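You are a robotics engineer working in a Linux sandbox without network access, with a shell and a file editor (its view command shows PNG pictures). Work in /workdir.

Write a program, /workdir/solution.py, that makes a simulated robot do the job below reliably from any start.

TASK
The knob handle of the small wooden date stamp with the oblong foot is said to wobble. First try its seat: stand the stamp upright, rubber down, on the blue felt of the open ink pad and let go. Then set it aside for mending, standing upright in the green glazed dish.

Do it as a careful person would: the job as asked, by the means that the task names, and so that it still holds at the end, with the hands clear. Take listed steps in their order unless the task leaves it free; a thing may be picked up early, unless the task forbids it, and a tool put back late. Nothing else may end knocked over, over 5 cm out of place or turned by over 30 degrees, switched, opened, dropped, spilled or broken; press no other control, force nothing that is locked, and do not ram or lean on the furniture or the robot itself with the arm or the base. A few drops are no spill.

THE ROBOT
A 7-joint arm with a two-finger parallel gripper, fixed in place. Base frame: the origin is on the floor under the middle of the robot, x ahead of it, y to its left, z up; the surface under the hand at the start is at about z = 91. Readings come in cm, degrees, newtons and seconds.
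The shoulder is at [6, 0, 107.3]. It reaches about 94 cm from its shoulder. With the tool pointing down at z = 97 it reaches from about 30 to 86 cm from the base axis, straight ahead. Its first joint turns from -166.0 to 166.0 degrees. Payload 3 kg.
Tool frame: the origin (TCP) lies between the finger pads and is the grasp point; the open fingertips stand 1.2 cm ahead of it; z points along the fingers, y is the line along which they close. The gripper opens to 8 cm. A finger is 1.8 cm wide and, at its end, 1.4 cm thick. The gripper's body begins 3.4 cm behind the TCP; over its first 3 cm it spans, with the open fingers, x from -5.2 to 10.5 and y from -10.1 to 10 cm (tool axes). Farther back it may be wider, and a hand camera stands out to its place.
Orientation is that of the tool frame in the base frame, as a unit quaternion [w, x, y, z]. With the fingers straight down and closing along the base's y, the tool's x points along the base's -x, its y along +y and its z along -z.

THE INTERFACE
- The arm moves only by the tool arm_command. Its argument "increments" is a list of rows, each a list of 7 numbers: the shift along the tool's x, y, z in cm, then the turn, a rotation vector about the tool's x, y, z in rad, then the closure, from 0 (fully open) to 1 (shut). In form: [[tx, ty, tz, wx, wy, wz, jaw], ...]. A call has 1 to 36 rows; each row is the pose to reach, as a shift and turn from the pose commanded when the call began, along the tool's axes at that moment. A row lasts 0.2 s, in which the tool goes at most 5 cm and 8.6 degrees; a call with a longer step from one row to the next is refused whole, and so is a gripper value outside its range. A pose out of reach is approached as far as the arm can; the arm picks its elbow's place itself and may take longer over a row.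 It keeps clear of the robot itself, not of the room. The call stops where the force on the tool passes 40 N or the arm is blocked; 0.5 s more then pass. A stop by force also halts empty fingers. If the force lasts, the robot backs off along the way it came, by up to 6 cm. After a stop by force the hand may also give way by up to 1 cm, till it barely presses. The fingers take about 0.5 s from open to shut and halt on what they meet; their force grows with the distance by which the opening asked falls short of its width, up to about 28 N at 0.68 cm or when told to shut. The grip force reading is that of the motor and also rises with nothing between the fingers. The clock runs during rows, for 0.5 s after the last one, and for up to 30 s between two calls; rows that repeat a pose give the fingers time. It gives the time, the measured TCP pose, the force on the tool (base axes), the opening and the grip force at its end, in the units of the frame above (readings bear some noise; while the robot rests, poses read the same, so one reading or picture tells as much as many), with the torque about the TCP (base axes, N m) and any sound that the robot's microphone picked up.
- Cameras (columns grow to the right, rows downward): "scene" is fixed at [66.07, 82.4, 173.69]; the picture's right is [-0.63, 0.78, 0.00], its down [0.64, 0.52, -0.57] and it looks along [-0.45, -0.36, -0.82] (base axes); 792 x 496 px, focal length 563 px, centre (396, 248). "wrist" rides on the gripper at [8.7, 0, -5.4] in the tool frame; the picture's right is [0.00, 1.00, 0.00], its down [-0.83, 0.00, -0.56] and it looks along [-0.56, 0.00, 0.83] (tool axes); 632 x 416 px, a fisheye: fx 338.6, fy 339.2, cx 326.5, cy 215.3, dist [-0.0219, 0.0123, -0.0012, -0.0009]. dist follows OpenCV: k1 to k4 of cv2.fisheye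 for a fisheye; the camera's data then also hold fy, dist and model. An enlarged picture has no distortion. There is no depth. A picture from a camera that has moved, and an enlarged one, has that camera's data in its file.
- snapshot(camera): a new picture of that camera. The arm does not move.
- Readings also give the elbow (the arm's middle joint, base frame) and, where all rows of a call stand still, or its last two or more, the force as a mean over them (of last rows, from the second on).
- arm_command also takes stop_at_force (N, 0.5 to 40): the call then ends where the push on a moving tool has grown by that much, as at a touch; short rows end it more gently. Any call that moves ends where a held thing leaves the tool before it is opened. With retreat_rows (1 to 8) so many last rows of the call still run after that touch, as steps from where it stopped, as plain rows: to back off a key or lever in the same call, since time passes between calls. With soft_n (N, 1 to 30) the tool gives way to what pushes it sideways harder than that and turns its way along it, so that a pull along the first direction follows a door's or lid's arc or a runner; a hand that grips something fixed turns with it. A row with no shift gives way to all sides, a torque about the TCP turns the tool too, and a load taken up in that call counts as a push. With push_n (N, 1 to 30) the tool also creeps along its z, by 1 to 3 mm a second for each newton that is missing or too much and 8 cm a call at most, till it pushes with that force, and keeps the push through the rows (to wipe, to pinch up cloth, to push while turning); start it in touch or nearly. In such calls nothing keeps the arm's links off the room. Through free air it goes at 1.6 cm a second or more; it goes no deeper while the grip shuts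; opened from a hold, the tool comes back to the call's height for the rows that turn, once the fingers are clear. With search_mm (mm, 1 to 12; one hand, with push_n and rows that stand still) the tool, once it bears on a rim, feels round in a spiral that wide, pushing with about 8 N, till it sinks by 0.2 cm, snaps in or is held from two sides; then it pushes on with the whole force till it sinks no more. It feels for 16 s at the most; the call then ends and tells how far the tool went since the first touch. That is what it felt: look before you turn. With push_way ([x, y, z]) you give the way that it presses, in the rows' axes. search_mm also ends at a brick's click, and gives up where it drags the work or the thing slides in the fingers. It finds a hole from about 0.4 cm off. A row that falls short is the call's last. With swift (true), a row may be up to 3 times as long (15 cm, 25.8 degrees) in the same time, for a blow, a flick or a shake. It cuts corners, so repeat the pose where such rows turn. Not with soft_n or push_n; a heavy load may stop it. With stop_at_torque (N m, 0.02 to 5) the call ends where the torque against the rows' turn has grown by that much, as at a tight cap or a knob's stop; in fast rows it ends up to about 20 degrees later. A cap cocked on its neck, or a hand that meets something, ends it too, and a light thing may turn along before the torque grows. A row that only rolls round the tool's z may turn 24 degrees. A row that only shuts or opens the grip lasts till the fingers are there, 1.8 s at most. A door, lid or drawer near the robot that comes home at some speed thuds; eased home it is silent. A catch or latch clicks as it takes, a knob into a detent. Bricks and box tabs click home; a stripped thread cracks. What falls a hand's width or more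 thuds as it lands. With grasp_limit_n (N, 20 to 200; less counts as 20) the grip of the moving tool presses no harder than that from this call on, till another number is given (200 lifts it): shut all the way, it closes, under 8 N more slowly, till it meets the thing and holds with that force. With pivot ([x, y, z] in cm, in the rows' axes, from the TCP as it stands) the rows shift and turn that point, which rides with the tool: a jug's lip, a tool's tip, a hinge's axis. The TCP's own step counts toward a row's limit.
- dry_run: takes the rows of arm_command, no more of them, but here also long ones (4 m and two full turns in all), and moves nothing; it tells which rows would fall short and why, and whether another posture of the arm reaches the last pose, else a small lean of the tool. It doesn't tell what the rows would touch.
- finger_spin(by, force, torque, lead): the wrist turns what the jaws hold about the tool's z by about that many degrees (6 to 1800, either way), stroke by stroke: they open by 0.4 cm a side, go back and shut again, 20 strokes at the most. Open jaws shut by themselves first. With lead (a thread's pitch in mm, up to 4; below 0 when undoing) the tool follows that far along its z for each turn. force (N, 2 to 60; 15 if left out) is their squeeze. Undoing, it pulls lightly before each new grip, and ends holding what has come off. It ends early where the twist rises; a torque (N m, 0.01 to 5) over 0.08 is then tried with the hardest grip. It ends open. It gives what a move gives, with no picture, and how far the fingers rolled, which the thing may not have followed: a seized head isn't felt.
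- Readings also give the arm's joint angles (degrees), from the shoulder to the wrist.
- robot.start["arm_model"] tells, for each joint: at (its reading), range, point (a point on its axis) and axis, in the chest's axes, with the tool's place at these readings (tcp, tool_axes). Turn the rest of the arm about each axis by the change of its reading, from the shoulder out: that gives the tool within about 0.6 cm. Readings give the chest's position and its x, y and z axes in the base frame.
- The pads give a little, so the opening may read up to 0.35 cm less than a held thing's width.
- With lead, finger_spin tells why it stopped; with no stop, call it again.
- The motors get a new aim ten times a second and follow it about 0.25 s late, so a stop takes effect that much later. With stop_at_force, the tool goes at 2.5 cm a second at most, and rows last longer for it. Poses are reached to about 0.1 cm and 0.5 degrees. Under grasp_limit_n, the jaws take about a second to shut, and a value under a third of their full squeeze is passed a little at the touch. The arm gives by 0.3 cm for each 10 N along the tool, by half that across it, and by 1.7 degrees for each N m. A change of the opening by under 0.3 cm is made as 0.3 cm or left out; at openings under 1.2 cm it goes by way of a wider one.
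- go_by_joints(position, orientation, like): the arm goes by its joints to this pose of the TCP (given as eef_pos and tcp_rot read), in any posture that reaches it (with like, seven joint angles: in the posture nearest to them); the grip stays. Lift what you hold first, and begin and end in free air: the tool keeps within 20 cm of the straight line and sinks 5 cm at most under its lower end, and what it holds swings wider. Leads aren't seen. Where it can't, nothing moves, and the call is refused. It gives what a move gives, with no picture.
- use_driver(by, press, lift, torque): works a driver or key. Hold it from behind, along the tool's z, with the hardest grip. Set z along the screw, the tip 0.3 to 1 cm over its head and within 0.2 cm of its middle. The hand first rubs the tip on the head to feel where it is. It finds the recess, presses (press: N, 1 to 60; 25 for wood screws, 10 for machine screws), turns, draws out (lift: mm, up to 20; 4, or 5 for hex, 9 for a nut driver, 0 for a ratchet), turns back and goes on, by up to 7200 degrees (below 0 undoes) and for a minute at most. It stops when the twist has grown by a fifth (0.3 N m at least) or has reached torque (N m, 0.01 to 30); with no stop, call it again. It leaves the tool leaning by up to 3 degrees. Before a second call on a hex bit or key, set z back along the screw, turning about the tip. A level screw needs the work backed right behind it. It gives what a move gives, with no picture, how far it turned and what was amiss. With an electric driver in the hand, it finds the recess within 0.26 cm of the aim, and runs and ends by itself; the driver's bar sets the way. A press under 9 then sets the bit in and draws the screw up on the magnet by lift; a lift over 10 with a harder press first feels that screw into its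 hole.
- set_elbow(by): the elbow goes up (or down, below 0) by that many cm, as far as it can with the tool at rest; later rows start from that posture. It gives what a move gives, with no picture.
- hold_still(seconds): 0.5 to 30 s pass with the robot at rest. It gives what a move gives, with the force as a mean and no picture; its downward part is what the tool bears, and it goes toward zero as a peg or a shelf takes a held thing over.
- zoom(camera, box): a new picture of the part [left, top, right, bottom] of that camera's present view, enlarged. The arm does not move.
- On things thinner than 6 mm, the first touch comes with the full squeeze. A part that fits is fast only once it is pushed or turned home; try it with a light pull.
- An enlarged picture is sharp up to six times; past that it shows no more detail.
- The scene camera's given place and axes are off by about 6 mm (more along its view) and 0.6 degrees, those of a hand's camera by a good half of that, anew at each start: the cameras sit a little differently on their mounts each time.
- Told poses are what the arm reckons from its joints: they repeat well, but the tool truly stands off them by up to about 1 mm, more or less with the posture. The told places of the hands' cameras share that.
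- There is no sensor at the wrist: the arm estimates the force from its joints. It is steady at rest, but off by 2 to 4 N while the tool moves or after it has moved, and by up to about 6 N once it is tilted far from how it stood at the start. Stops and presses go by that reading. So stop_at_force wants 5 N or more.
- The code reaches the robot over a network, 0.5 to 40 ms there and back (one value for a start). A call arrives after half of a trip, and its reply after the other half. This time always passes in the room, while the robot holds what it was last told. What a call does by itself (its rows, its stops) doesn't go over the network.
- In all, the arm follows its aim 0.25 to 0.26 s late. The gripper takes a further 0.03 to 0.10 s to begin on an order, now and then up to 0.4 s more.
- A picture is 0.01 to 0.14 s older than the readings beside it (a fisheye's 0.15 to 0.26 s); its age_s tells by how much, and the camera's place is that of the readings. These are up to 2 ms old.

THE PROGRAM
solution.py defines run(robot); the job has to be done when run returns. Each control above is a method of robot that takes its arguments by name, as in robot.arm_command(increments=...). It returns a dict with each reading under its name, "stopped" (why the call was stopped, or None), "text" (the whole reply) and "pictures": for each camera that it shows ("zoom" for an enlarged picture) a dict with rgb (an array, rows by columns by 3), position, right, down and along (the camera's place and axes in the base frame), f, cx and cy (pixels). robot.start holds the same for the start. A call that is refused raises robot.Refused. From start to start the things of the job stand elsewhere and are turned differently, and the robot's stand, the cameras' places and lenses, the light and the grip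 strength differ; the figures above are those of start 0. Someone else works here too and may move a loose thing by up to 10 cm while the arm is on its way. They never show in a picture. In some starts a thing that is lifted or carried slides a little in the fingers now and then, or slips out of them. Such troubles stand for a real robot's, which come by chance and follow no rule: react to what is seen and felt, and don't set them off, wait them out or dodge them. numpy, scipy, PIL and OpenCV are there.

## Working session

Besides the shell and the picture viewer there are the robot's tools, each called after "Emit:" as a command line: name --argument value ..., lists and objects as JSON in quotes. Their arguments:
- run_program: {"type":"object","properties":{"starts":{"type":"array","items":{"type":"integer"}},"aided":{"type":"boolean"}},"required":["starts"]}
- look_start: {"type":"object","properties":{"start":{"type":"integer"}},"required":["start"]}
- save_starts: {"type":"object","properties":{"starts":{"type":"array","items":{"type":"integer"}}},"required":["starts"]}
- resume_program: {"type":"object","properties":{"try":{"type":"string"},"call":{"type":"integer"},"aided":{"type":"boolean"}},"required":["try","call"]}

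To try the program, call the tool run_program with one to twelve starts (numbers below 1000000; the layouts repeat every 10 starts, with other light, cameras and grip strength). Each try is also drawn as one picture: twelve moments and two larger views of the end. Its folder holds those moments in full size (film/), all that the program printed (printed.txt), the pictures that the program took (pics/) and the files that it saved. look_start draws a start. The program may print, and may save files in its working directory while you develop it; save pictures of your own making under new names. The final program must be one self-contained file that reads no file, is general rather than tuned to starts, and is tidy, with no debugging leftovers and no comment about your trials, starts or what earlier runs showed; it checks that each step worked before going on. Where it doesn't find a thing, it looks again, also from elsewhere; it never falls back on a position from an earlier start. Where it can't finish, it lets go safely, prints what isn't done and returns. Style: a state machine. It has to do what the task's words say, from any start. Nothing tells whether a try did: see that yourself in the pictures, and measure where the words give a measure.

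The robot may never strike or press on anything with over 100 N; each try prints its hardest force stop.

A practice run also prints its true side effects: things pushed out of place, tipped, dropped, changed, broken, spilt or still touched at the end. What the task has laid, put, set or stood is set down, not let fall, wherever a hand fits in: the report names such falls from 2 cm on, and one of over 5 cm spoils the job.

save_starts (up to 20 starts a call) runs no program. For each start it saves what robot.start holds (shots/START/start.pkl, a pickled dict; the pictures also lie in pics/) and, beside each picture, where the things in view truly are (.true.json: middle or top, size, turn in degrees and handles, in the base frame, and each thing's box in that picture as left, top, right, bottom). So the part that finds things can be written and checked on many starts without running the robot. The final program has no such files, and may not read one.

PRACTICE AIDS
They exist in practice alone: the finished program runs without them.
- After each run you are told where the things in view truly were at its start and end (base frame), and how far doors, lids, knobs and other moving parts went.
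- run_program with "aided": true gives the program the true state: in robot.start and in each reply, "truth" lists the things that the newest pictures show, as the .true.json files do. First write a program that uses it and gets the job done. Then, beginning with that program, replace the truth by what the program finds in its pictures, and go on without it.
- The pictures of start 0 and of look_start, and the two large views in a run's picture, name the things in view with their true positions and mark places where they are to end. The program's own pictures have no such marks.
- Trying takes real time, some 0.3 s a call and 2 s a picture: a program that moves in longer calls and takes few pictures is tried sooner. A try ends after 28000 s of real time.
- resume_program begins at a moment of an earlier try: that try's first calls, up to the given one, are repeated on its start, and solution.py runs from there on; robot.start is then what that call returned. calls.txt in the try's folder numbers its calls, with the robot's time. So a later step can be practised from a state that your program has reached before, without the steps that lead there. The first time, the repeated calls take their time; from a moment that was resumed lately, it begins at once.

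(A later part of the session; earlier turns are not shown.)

View /workdir/dev/a.png

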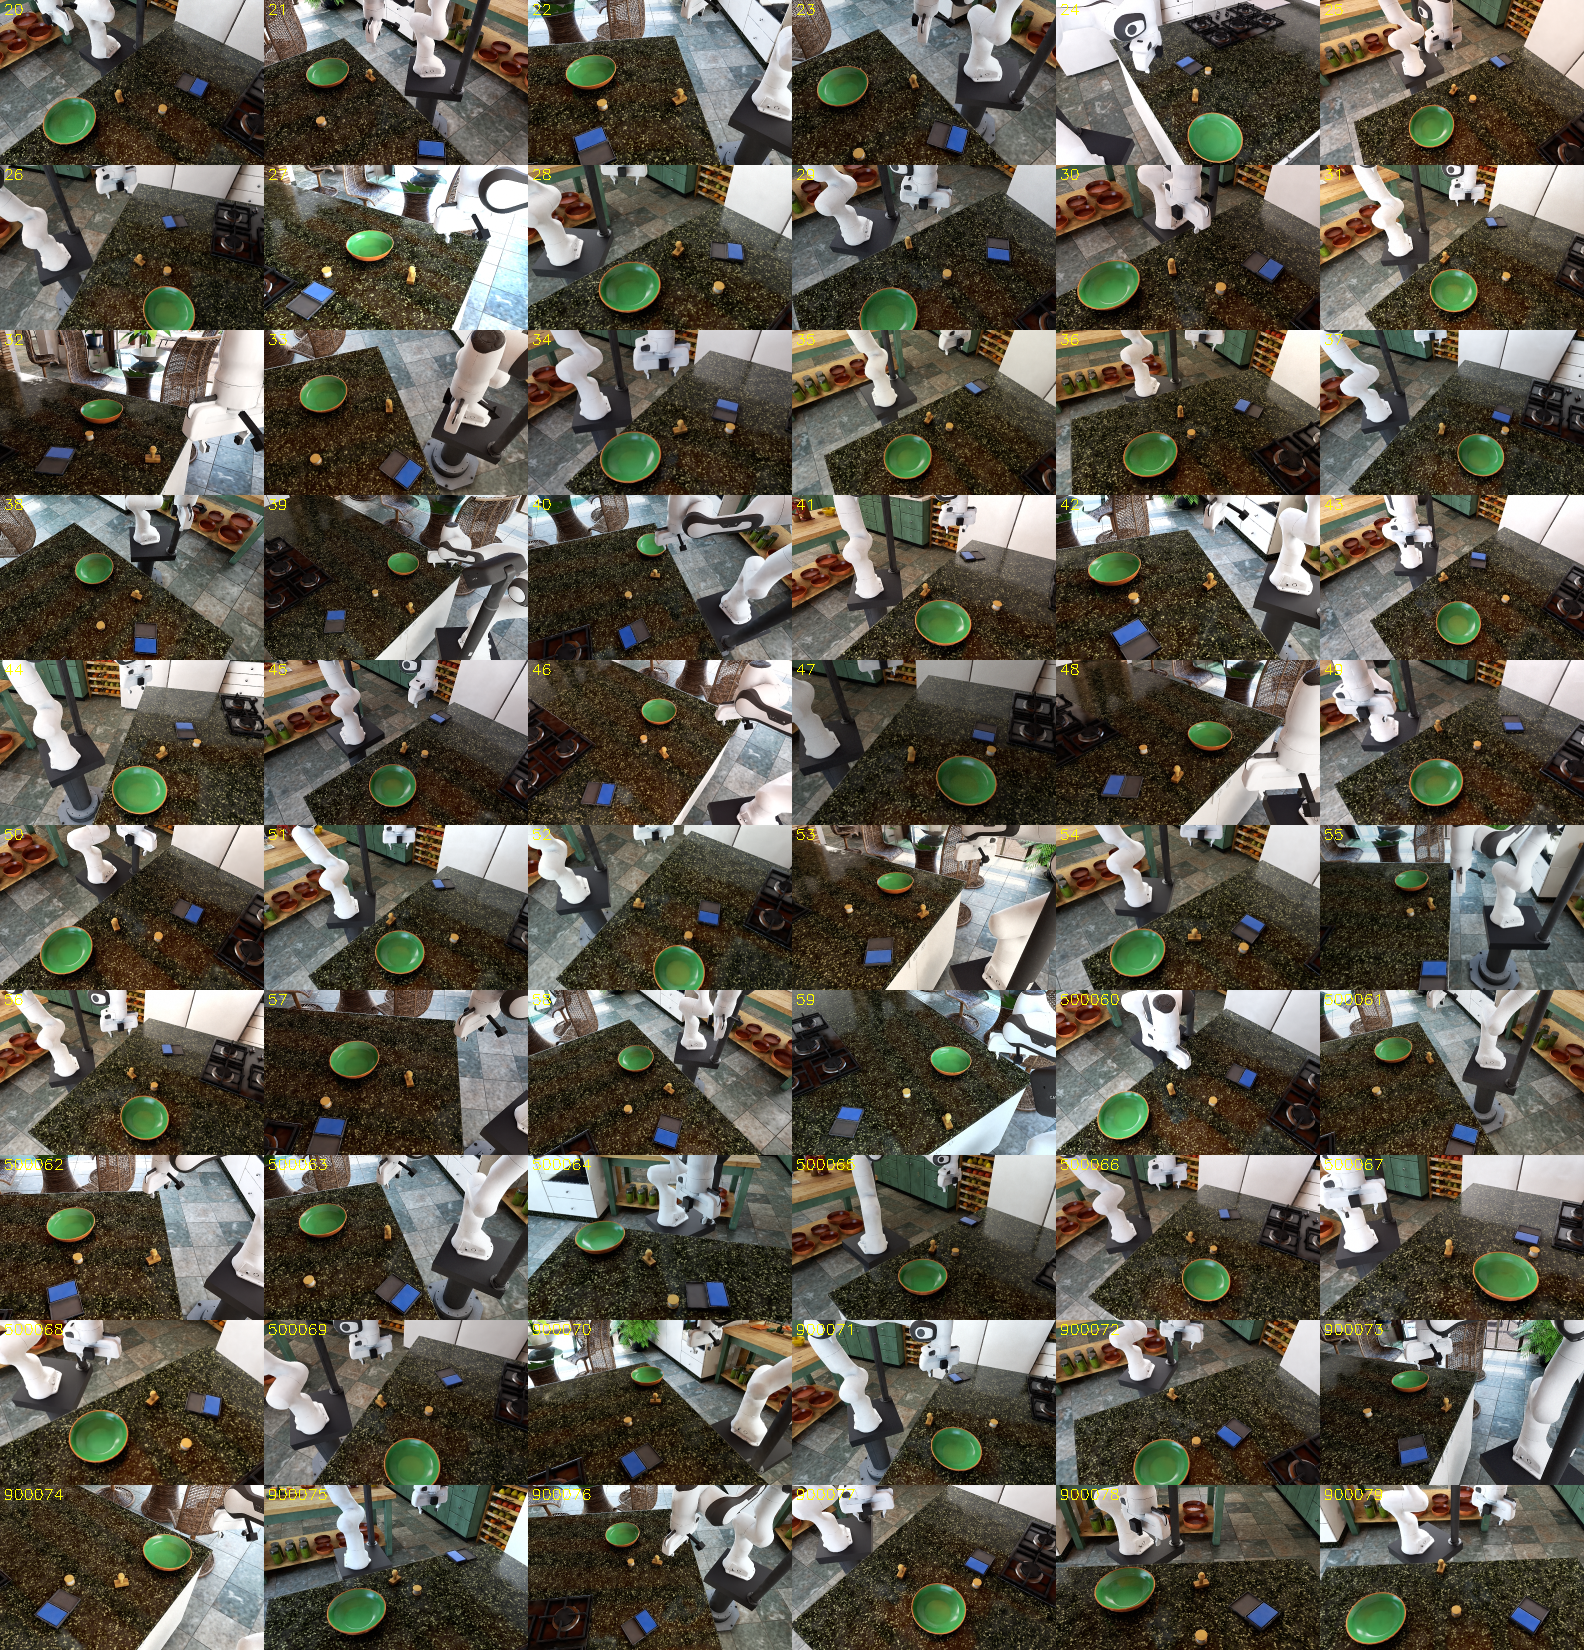

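```bash
cd /workdir; cat > dev/kin.py <<'E'
import numpy as np
from scipy.spatial.transform import Rotation

UP = np.array([0.0, 0.0, 1.0])
COUNTER = 91.0


def spin(yaw):
    """Rotation about the vertical."""
    return Rotation.from_rotvec(UP * np.radians(yaw)).as_matrix()


def turn(vector):
    """Rotation by a rotation vector in degrees."""
    return Rotation.from_rotvec(vector, degrees=True).as_matrix()


def wrap(angle, period=360.0):
    return (angle + period / 2) % period - period / 2


def heading(vector):
    return float(np.degrees(np.arctan2(vector[1], vector[0])))


DOWN = np.diag([1.0, -1.0, -1.0])


def tool_axes(yaw, lean=0.0):
    """Fingers down, camera on the side `yaw`; a lean above 0 lifts the camera's side."""
    return spin(yaw) @ DOWN @ turn([0, lean, 0])


def yaw_and_tilt(axes):
    """Splits a tool orientation into a turn about the vertical and a tilt in the tool's axes."""
    x, y, z, w = Rotation.from_matrix(axes @ DOWN).as_quat()
    yaw = wrap(np.degrees(2 * np.arctan2(z, w)))
    return yaw, Rotation.from_matrix(tool_axes(yaw).T @ axes).as_rotvec(degrees=True)


class Kinematics:
    """The arm's joints as robot.start describes them; works on many poses at once."""

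    def __init__(self, start):
        model, chest = start["arm_model"], np.array(start["chest position"])
        self.at = np.radians(model["at"])
        self.low, self.high = np.array(model["range"]).T
        self.points = np.array(model["point"]) + chest
        self.axes = np.array(model["axis"])
        self.tcp = np.array(model["tcp"]) + chest
        self.tool = Rotation.from_matrix(np.array(model["tool_axes"]).T).as_matrix()
        self.shoulder, elbow, wrist = self.points[[1, 3, 5]]
        self.span = np.linalg.norm(elbow - self.shoulder) + np.linalg.norm(wrist - elbow)

    def forward(self, q):
        rot, shift = np.tile(np.eye(3), (len(q), 1, 1)), np.zeros((len(q), 3))
        points, axes = [], []
        for i, (point, axis) in enumerate(zip(self.points, self.axes)):
            points.append(rot @ point + shift)
            axes.append(rot @ axis)
            rot = rot @ Rotation.from_rotvec(np.outer(q[:, i] - self.at[i], axis)).as_matrix()
            shift = points[-1] - rot @ point
        return rot @ self.tcp + shift, rot @ self.tool, np.stack(points, 1), np.stack(axes, 1)

    def solve(self, places, orientations, rolls):
        """Elbow-up joint angles with the last joint near `rolls`; also the wrist's place and success."""
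        out = places - self.shoulder
        q = np.radians(np.tile([0.0, 15, 0, 95, 0, 65, 0], (len(places), 1)))
        q[:, 0], q[:, 6] = np.arctan2(out[:, 1], out[:, 0]), np.radians(rolls)
        for step in range(40):
            tcp, tool, points, axes = self.forward(q)
            twist = Rotation.from_matrix(orientations @ tool.transpose(0, 2, 1)).as_rotvec()
            error = np.concatenate([(places - tcp) / 40, twist, -q[:, 2:3] * 0.05 * (step < 32)], 1)
            jac = np.zeros((len(q), 7, 7))
            jac[:, :3] = np.cross(axes, tcp[:, None] - points).transpose(0, 2, 1) / 40
            jac[:, 3:6] = axes.transpose(0, 2, 1)
            jac[:, 6, 2] = 0.05 * (step < 32)
            normal = jac.transpose(0, 2, 1) @ jac + 1e-3 * np.eye(7)
            move = np.linalg.solve(normal, jac.transpose(0, 2, 1) @ error[..., None])[..., 0]
            q += move / np.maximum(1, np.abs(move).max(1, keepdims=True) / 0.25)
            q[:, 3] = np.maximum(q[:, 3], np.radians(30))
        return np.degrees(q), points[:, 5], np.linalg.norm(error, axis=1) < 0.004
E
cat > dev/t_kin.py <<'E'
import sys,pickle,time;sys.path.insert(0,'dev')
from kin import *
np.set_printoptions(precision=0,suppress=True,linewidth=150)
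K=Kinematics(pickle.load(open('shots/0/start.pkl','rb')));print(K.span)
print(K.forward(np.radians([[-36.9, -24.2, 99.3, 138.2, 70.3, 25.6, 103.0]]))[0].round(2),[33.96, 46.35, 95.54])
for r,lean in ((42,0),(42,25),(50,35),(64,45),(89.6,45)):
    rolls=np.arange(-200,101,40.) if r<80 else np.arange(-220,-139,20.)
    az=55;P=np.tile([6+r*np.cos(np.radians(az)),r*np.sin(np.radians(az)),97],(len(rolls),1))
    t=time.time();q,w,ok=K.solve(P,np.array([tool_axes(az+180-x,lean) for x in rolls]),rolls)
    print(r,lean,round(time.time()-t,3))
    for x,a,b,c in zip(rolls,q,w,ok):print('  ',x,a,round(np.linalg.norm(b-K.shoulder),1),c)
E
python dev/t_kin.py
```

```text
71.93093565915159
[[34. 46. 96.]] [33.96, 46.35, 95.54]
42 0 0.009
   -200.0 [  55.  -13.   -0.  150.    0.   43. -200.] 34.8 True
   -160.0 [  55.  -13.   -0.  150.    0.   43. -160.] 34.8 True
   -120.0 [  55.  -13.    0.  150.    0.   43. -120.] 34.8 True
   -80.0 [ 55. -13.   0. 150.   0.  43. -80.] 34.8 True
   -40.0 [ 55. -13.   0. 150.   0.  43. -40.] 34.8 True
   0.0 [ 55. -13.   0. 150.   0.  43.   0.] 34.8 True
   40.0 [ 55. -13.   0. 150.   0.  43.  40.] 34.8 True
   80.0 [ 55. -13.   0. 150.   0.  43.  80.] 34.8 True
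42 25 0.009
   -200.0 [  58.  -19.   -0.  164.   33.   13. -228.] 27.2 True
   -160.0 [  52.  -19.    0.  164.  -33.   13. -132.] 27.2 True
   -120.0 [ 60. -16.   0. 155. -40.  36. -83.] 31.8 True
   -80.0 [ 63.  -9.   0. 144. -29.  56. -53.] 37.7 True
   -40.0 [ 61.  -2.   0. 135. -15.  69. -26.] 42.6 True
   0.0 [ 55.   1.   0. 131.   0.  73.   0.] 44.5 True
   40.0 [ 49.  -2.  -0. 135.  15.  69.  26.] 42.6 True
   80.0 [ 47.  -9.  -0. 144.  29.  56.  53.] 37.7 True
50 35 0.008
   -200.0 [  61.   -4.   -0.  148.   74.    8. -265.] 35.9 True
   -160.0 [ 49.  -4.   0. 148. -74.   8. -95.] 35.9 True
   -120.0 [ 61.  -2.   0. 141. -55.  40. -70.] 39.2 True
   -80.0 [ 65.   7.   0. 127. -36.  65. -49.] 46.5 True
   -40.0 [ 62.  16.   0. 112. -18.  83. -26.] 53.2 True
   0.0 [ 55.  20.   0. 105.   0.  90.   0.] 55.9 True
   40.0 [ 48.  16.  -0. 112.  18.  83.  26.] 53.2 True
   80.0 [ 45.   7.  -0. 127.  36.  65.  49.] 46.5 True
64 45 0.008
   -200.0 [  59.   16.    0.  121.   93.   11. -284.] 49.2 True
   -160.0 [ 51.  16.  -0. 121. -93.  11. -76.] 49.2 True
   -120.0 [ 62.  18.  -0. 115. -64.  47. -66.] 51.8 True
   -80.0 [ 66.  32.  -0.  92. -42.  80. -52.] 60.8 True
   -40.0 [ 63.  51.  -0.  57. -24. 111. -33.] 69.5 True
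   0.0 [ 55.  75.  -0.  30.   0. 139.   0.] 71.9 False
   40.0 [ 47.  51.   0.  57.  24. 111.  33.] 69.5 True
   80.0 [44. 32.  0. 92. 42. 80. 52.] 60.8 True
89.6 45 0.008
   -220.0 [  51.   67.    0.   40.   43.   46. -247.] 71.5 True
   -200.0 [  55.   59.    0.   56.   35.   26. -227.] 69.6 True
   -180.0 [  55.   58.   -0.   61.   -0.   16. -180.] 68.7 True
   -160.0 [  55.   59.   -0.   56.  -35.   26. -133.] 69.6 True
   -140.0 [  59.   67.   -0.   40.  -43.   46. -113.] 71.5 True
```

```bash
cd /workdir; cat > dev/motion.py <<'E'


class Pose(NamedTuple):
    place: np.ndarray
    axes: np.ndarray

    def raised(self, by):
        return Pose(self.place + UP * by, self.axes)

    def at_height(self, z):
        return self.raised(z - self.place[2])

    def carry(self, other):
        """`other`, given in this pose's frame, in the outer frame."""
        return Pose(self.place + self.axes @ other.place, self.axes @ other.axes)

    def inverse(self):
        return Pose(-self.axes.T @ self.place, self.axes.T)


class Hand:
    """Moves the tool along poses in the base frame and keeps the latest readings."""

    def __init__(self, robot):
        self.robot = robot
        self.arm = Kinematics(robot.start)
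        self.jaw = 0.0
        self.note(robot.start)

    def note(self, reply):
        w, x, y, z = reply["tcp_rot"]
        self.pose = Pose(np.array(reply["eef_pos"]), Rotation.from_quat([x, y, z, w]).as_matrix())
        self.gap, self.joints = reply["finger_gap"], reply["joint angles"]
        self.stopped = reply["stopped"]

    def rows(self, poses):
        local = [self.pose.inverse().carry(pose) for pose in poses]
        return [[*p.place.tolist(), *Rotation.from_matrix(p.axes).as_rotvec().tolist(), self.jaw]
                for p in local]

    def reaches(self, poses):
        try:
            return "would fall short" not in self.robot.dry_run(increments=self.rows(poses))
        except self.robot.Refused:
            return False

    def follow(self, poses, step=3.0, **options):
        """Runs through the poses; tells whether the tool arrived without a stop."""
        fine, last = [], self.pose
        for pose in poses:
            shift = pose.place - last.place
            twist = Rotation.from_matrix(last.axes.T @ pose.axes).as_rotvec(degrees=True)
            count = int(max(np.linalg.norm(shift) / step, np.linalg.norm(twist) / 7)) + 1
            fine += [Pose(last.place + shift * s, last.axes @ turn(twist * s))
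                     for s in np.arange(1, count + 1) / count]
            last = pose
        for first in range(0, len(fine), 24):
            part = fine[first:first + 24]
            self.note(self.robot.arm_command(increments=self.rows(part), **options))
            miss = self.pose.inverse().carry(part[-1])
            if (self.stopped or np.linalg.norm(miss.place) > 0.6
                    or Rotation.from_matrix(miss.axes).magnitude() > np.radians(2.5)):
                return False
        return True

    def grip(self, jaw):
        self.jaw = jaw
        self.note(self.robot.arm_command(increments=self.rows([self.pose] * 2)))

    def wait(self, seconds):
        self.note(self.robot.hold_still(seconds=seconds))

    def bearing(self, place):
        return heading(place - self.arm.shoulder)

    def roll(self):
        """How far the wrist is wound up: 0 with the camera toward the robot, -180 with it away."""
        roll = self.bearing(self.pose.place) + 180 - yaw_and_tilt(self.pose.axes)[0]
        return self.joints[6] + wrap(roll - self.joints[6])

    def routes(self, start, start_roll, end, end_roll, laden):
        """Ways from one pose to another above all things on the counter, the plainest first."""
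        yaw, tilt = yaw_and_tilt(start.axes)
        end_yaw, end_tilt = yaw_and_tilt(end.axes)
        sweep = wrap(self.bearing(end.place) - self.bearing(start.place)) - (end_roll - start_roll)
        sweep += wrap(end_yaw - yaw - sweep)
        first = start.at_height(max(start.place[2], TRAVEL))
        last = end.at_height(max(end.place[2], TRAVEL))
        steps = np.linspace(0, 1, int(abs(sweep) / 40) + 3)[1:]

        def pose(place, share, lean):
            return Pose(place, tool_axes(yaw + sweep * share) @ turn(lean))

        line = first.place + np.linspace(0, 1, 21)[:, None] * (last.place - first.place)
        out = line - self.arm.shoulder
        radius = np.hypot(out[:, 0], out[:, 1])
        best = np.abs(radius - EASY_RADIUS).argmin()
        easy = line[best] + out[best] * [1, 1, 0] * (EASY_RADIUS / radius[best] - 1)
        direct = [pose(first.place + s * (last.place - first.place), s, tilt + s * (end_tilt - tilt))
                  for s in steps]
        ways = [direct]
        for place, keep in ((line[best], 1), (line[best], 0), (easy, 0)):
            if laden or not keep:
                ways.append([pose(place, s, keep * (tilt + s * (end_tilt - tilt))) for s in (0, *steps)])
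        if not laden and abs(sweep) > 60 and max(np.linalg.norm(tilt), np.linalg.norm(end_tilt)) > 10:
            ways = ways[1:] + ways[:1]
        return [[first, *way, last, end] for way in ways]

    def travel(self, end, roll, laden=False):
        """Goes to a pose by the first route that is in reach."""
        for route in self.routes(self.pose, self.roll(), end, roll, laden):
            if self.reaches(route):
                return self.follow(route, step=3.0 if laden else 4.0)
        return False

    def strain(self, poses, rolls, dish):
        """How awkward each tool pose is for the arm; infinite if out of reach or too near the dish."""
        places, axes = np.array([p.place for p in poses]), np.array([p.axes for p in poses])
        q, wrist, solved = self.arm.solve(places, axes, np.asarray(rolls, float))
        room = np.minimum(q - self.arm.low, self.arm.high - q).min(1)
        slack = self.arm.span - np.linalg.norm(wrist - self.arm.shoulder, axis=1)
        body = places[:, None] + HAND_BODY @ axes.transpose(0, 2, 1)
        body = np.concatenate([body, wrist[:, None] + WRIST_BODY], 1)
        floor = np.full(body.shape[:2], CLUTTER)
        if dish is not None:
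            away = np.linalg.norm(body[..., :2] - dish[:2], axis=2)
            floor = np.maximum(floor, np.interp(away, [5, 9, 12, 13], [DISH_FLOOR, RIM, RIM, COUNTER]))
        clear = (body[..., 2] - floor).min(1)
        cost = (np.maximum(0, 30 - room) * 0.5 + np.maximum(0, 3 - slack) ** 2 * 4
                + np.maximum(0, np.abs(q[:, 4]) - 40) * 0.1 + np.maximum(0, 1.5 - clear) * 10)
        return np.where(solved & (room > 6) & (slack > 0.15) & (clear > -0.5), cost, np.inf)
E
cat > dev/proto.py <<'E'

TRAVEL = COUNTER + 14.0
EASY_RADIUS = 60.0
CLUTTER = COUNTER + 3.2
DISH_FLOOR, RIM, FELT = COUNTER+.7, COUNTER+6.2, COUNTER+1.4
HAND_BODY = np.array([[x, y, -3.4] for x in (-5.2, 0, 5, 10.5) for y in (-10.1, -5, 0, 5, 10)])
WRIST_BODY = np.array([[0,0,-7.],[5,0,-5],[-5,0,-5],[0,5,-5],[0,-5,-5]])
KNOB=np.array([0,0,5.5])
import pickle
def run(robot):
    H=Hand(robot); T={}; log=[]
    def upd(r):
        for t in r.get('truth',[]): T[t['name']+('T' if 'top' in t else '')]=t
    upd(robot.start)
    def shot(tag,cams=('wrist',)):
        for c in cams:
            r=robot.snapshot(camera=c); upd(r)
            log.append(dict(tag=tag,cam=c,pic=r['pictures'][c],truth=r['truth'],pose=tuple(H.pose),gap=H.gap,jaw=H.jaw))
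        t=T['date stamp'];print(tag,'stamp',t['centre'],t['yaw'],t['tilt'],'gap',H.gap,'tcp',H.pose.place,'q',H.joints,'stop',H.stopped)
        pickle.dump(log,open('log.pkl','wb'))
    def stamp():
        t=T['date stamp'];return Pose(np.array(t['centre'])-[0,0,3.5],spin(t['yaw']))
    def goal(n):
        t=T['ink padT' if n=='felt' else 'quince bowlT'];return Pose(np.array(t['top']),spin(t['yaw']))
    rolls=np.arange(-200,101,10.)
    for name in ('felt','dish'):
        S,G=stamp(),goal(name); dish=goal('dish').place
        plans=[]
        for lean in (0,12,20,28,35,42,50):
            cost=[];yaws=[]
            for site in (S,G):
                y=H.bearing(site.place)+180-rolls; yaws.append(y)
                P=[Pose(site.place+KNOB,tool_axes(a,lean)) for a in y]
                cost.append(np.maximum(H.strain(P,rolls,dish),H.strain([p.at_height(TRAVEL) for p in P],rolls,dish)))
            skew=np.abs(wrap(yaws[1][None]-yaws[0][:,None]-(heading(G.axes[:,0])-heading(S.axes[:,0])),180))*(name=='felt')
            c=lean+cost[0][:,None]+cost[1][None]+np.where(skew>15,np.inf,np.maximum(0,skew-5))+.03*np.abs(rolls[:,None]-rolls[None])+.02*np.abs(rolls-H.roll())[:,None]
            plans+=[(c[i,j],lean,i,j,yaws[0][i],yaws[1][j]) for i,j in zip(*np.nonzero(np.isfinite(c)))]
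        plans.sort()
        for c,lean,i,j,y0,y1 in plans[:12]:
            A=Pose(S.place+KNOB,tool_axes(y0,lean));B=Pose(G.place+KNOB,tool_axes(y1,lean))
            a=[r for r in H.routes(H.pose,H.roll(),A.at_height(TRAVEL),rolls[i],False)]
            ka=next((k for k,r in enumerate(a) if H.reaches(r+[A])),None)
            kb=None
            if ka is not None:
                kb=next((k for k,r in enumerate(H.routes(A,rolls[i],B,rolls[j],True)) if H.reaches(a[ka]+[A]+r)),None)
            print('plan',name,round(c,1),lean,rolls[i],rolls[j],ka,kb)
            if kb is not None: break
        print(H.travel(A.at_height(TRAVEL),rolls[i])); shot('hover',('wrist','scene'))
        S=stamp();A=Pose(S.place+KNOB,A.axes)
        print(H.follow([A.at_height(TRAVEL),A.raised(3)]),H.follow([A],step=.6,stop_at_force=10)); shot('down')
        H.grip(1.0); print('gap',H.gap)
        print(H.follow([A.at_height(TRAVEL)],step=2)); shot('held')
        if H.gap<1: shot('lost',('wrist','scene'));return
        print(H.travel(B.at_height(TRAVEL),rolls[j],True)); shot('over_'+name,('wrist','scene'))
        if H.gap<1: H.wait(2);shot('lost',('wrist','scene'));return
        held=H.pose.inverse().carry(stamp());G=goal(name)
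        ys=heading(stamp().axes[:,0]); want=ys+(wrap(heading(G.axes[:,0])-ys,180) if name=='felt' else 0)
        B=Pose(G.place,spin(want)).carry(held.inverse())
        print(H.follow([B.at_height(TRAVEL),B.raised(2)],step=2)); shot('low_'+name)
        if H.gap<1: H.wait(2);shot('lost',('wrist','scene'));return
        print(H.follow([B.raised(.8)],step=.5,stop_at_force=6),H.follow([B.raised(-.7)],step=.1,stop_at_force=5),'dz',H.pose.place[2]-B.place[2]); shot('touch_'+name)
        H.grip(0.0); print(H.follow([H.pose.at_height(TRAVEL)],step=2)); shot('left_'+name,('wrist','scene'))
E
(echo "from typing import NamedTuple"; cat dev/kin.py dev/motion.py dev/proto.py) > solution.py
```

```text
(no output)
```

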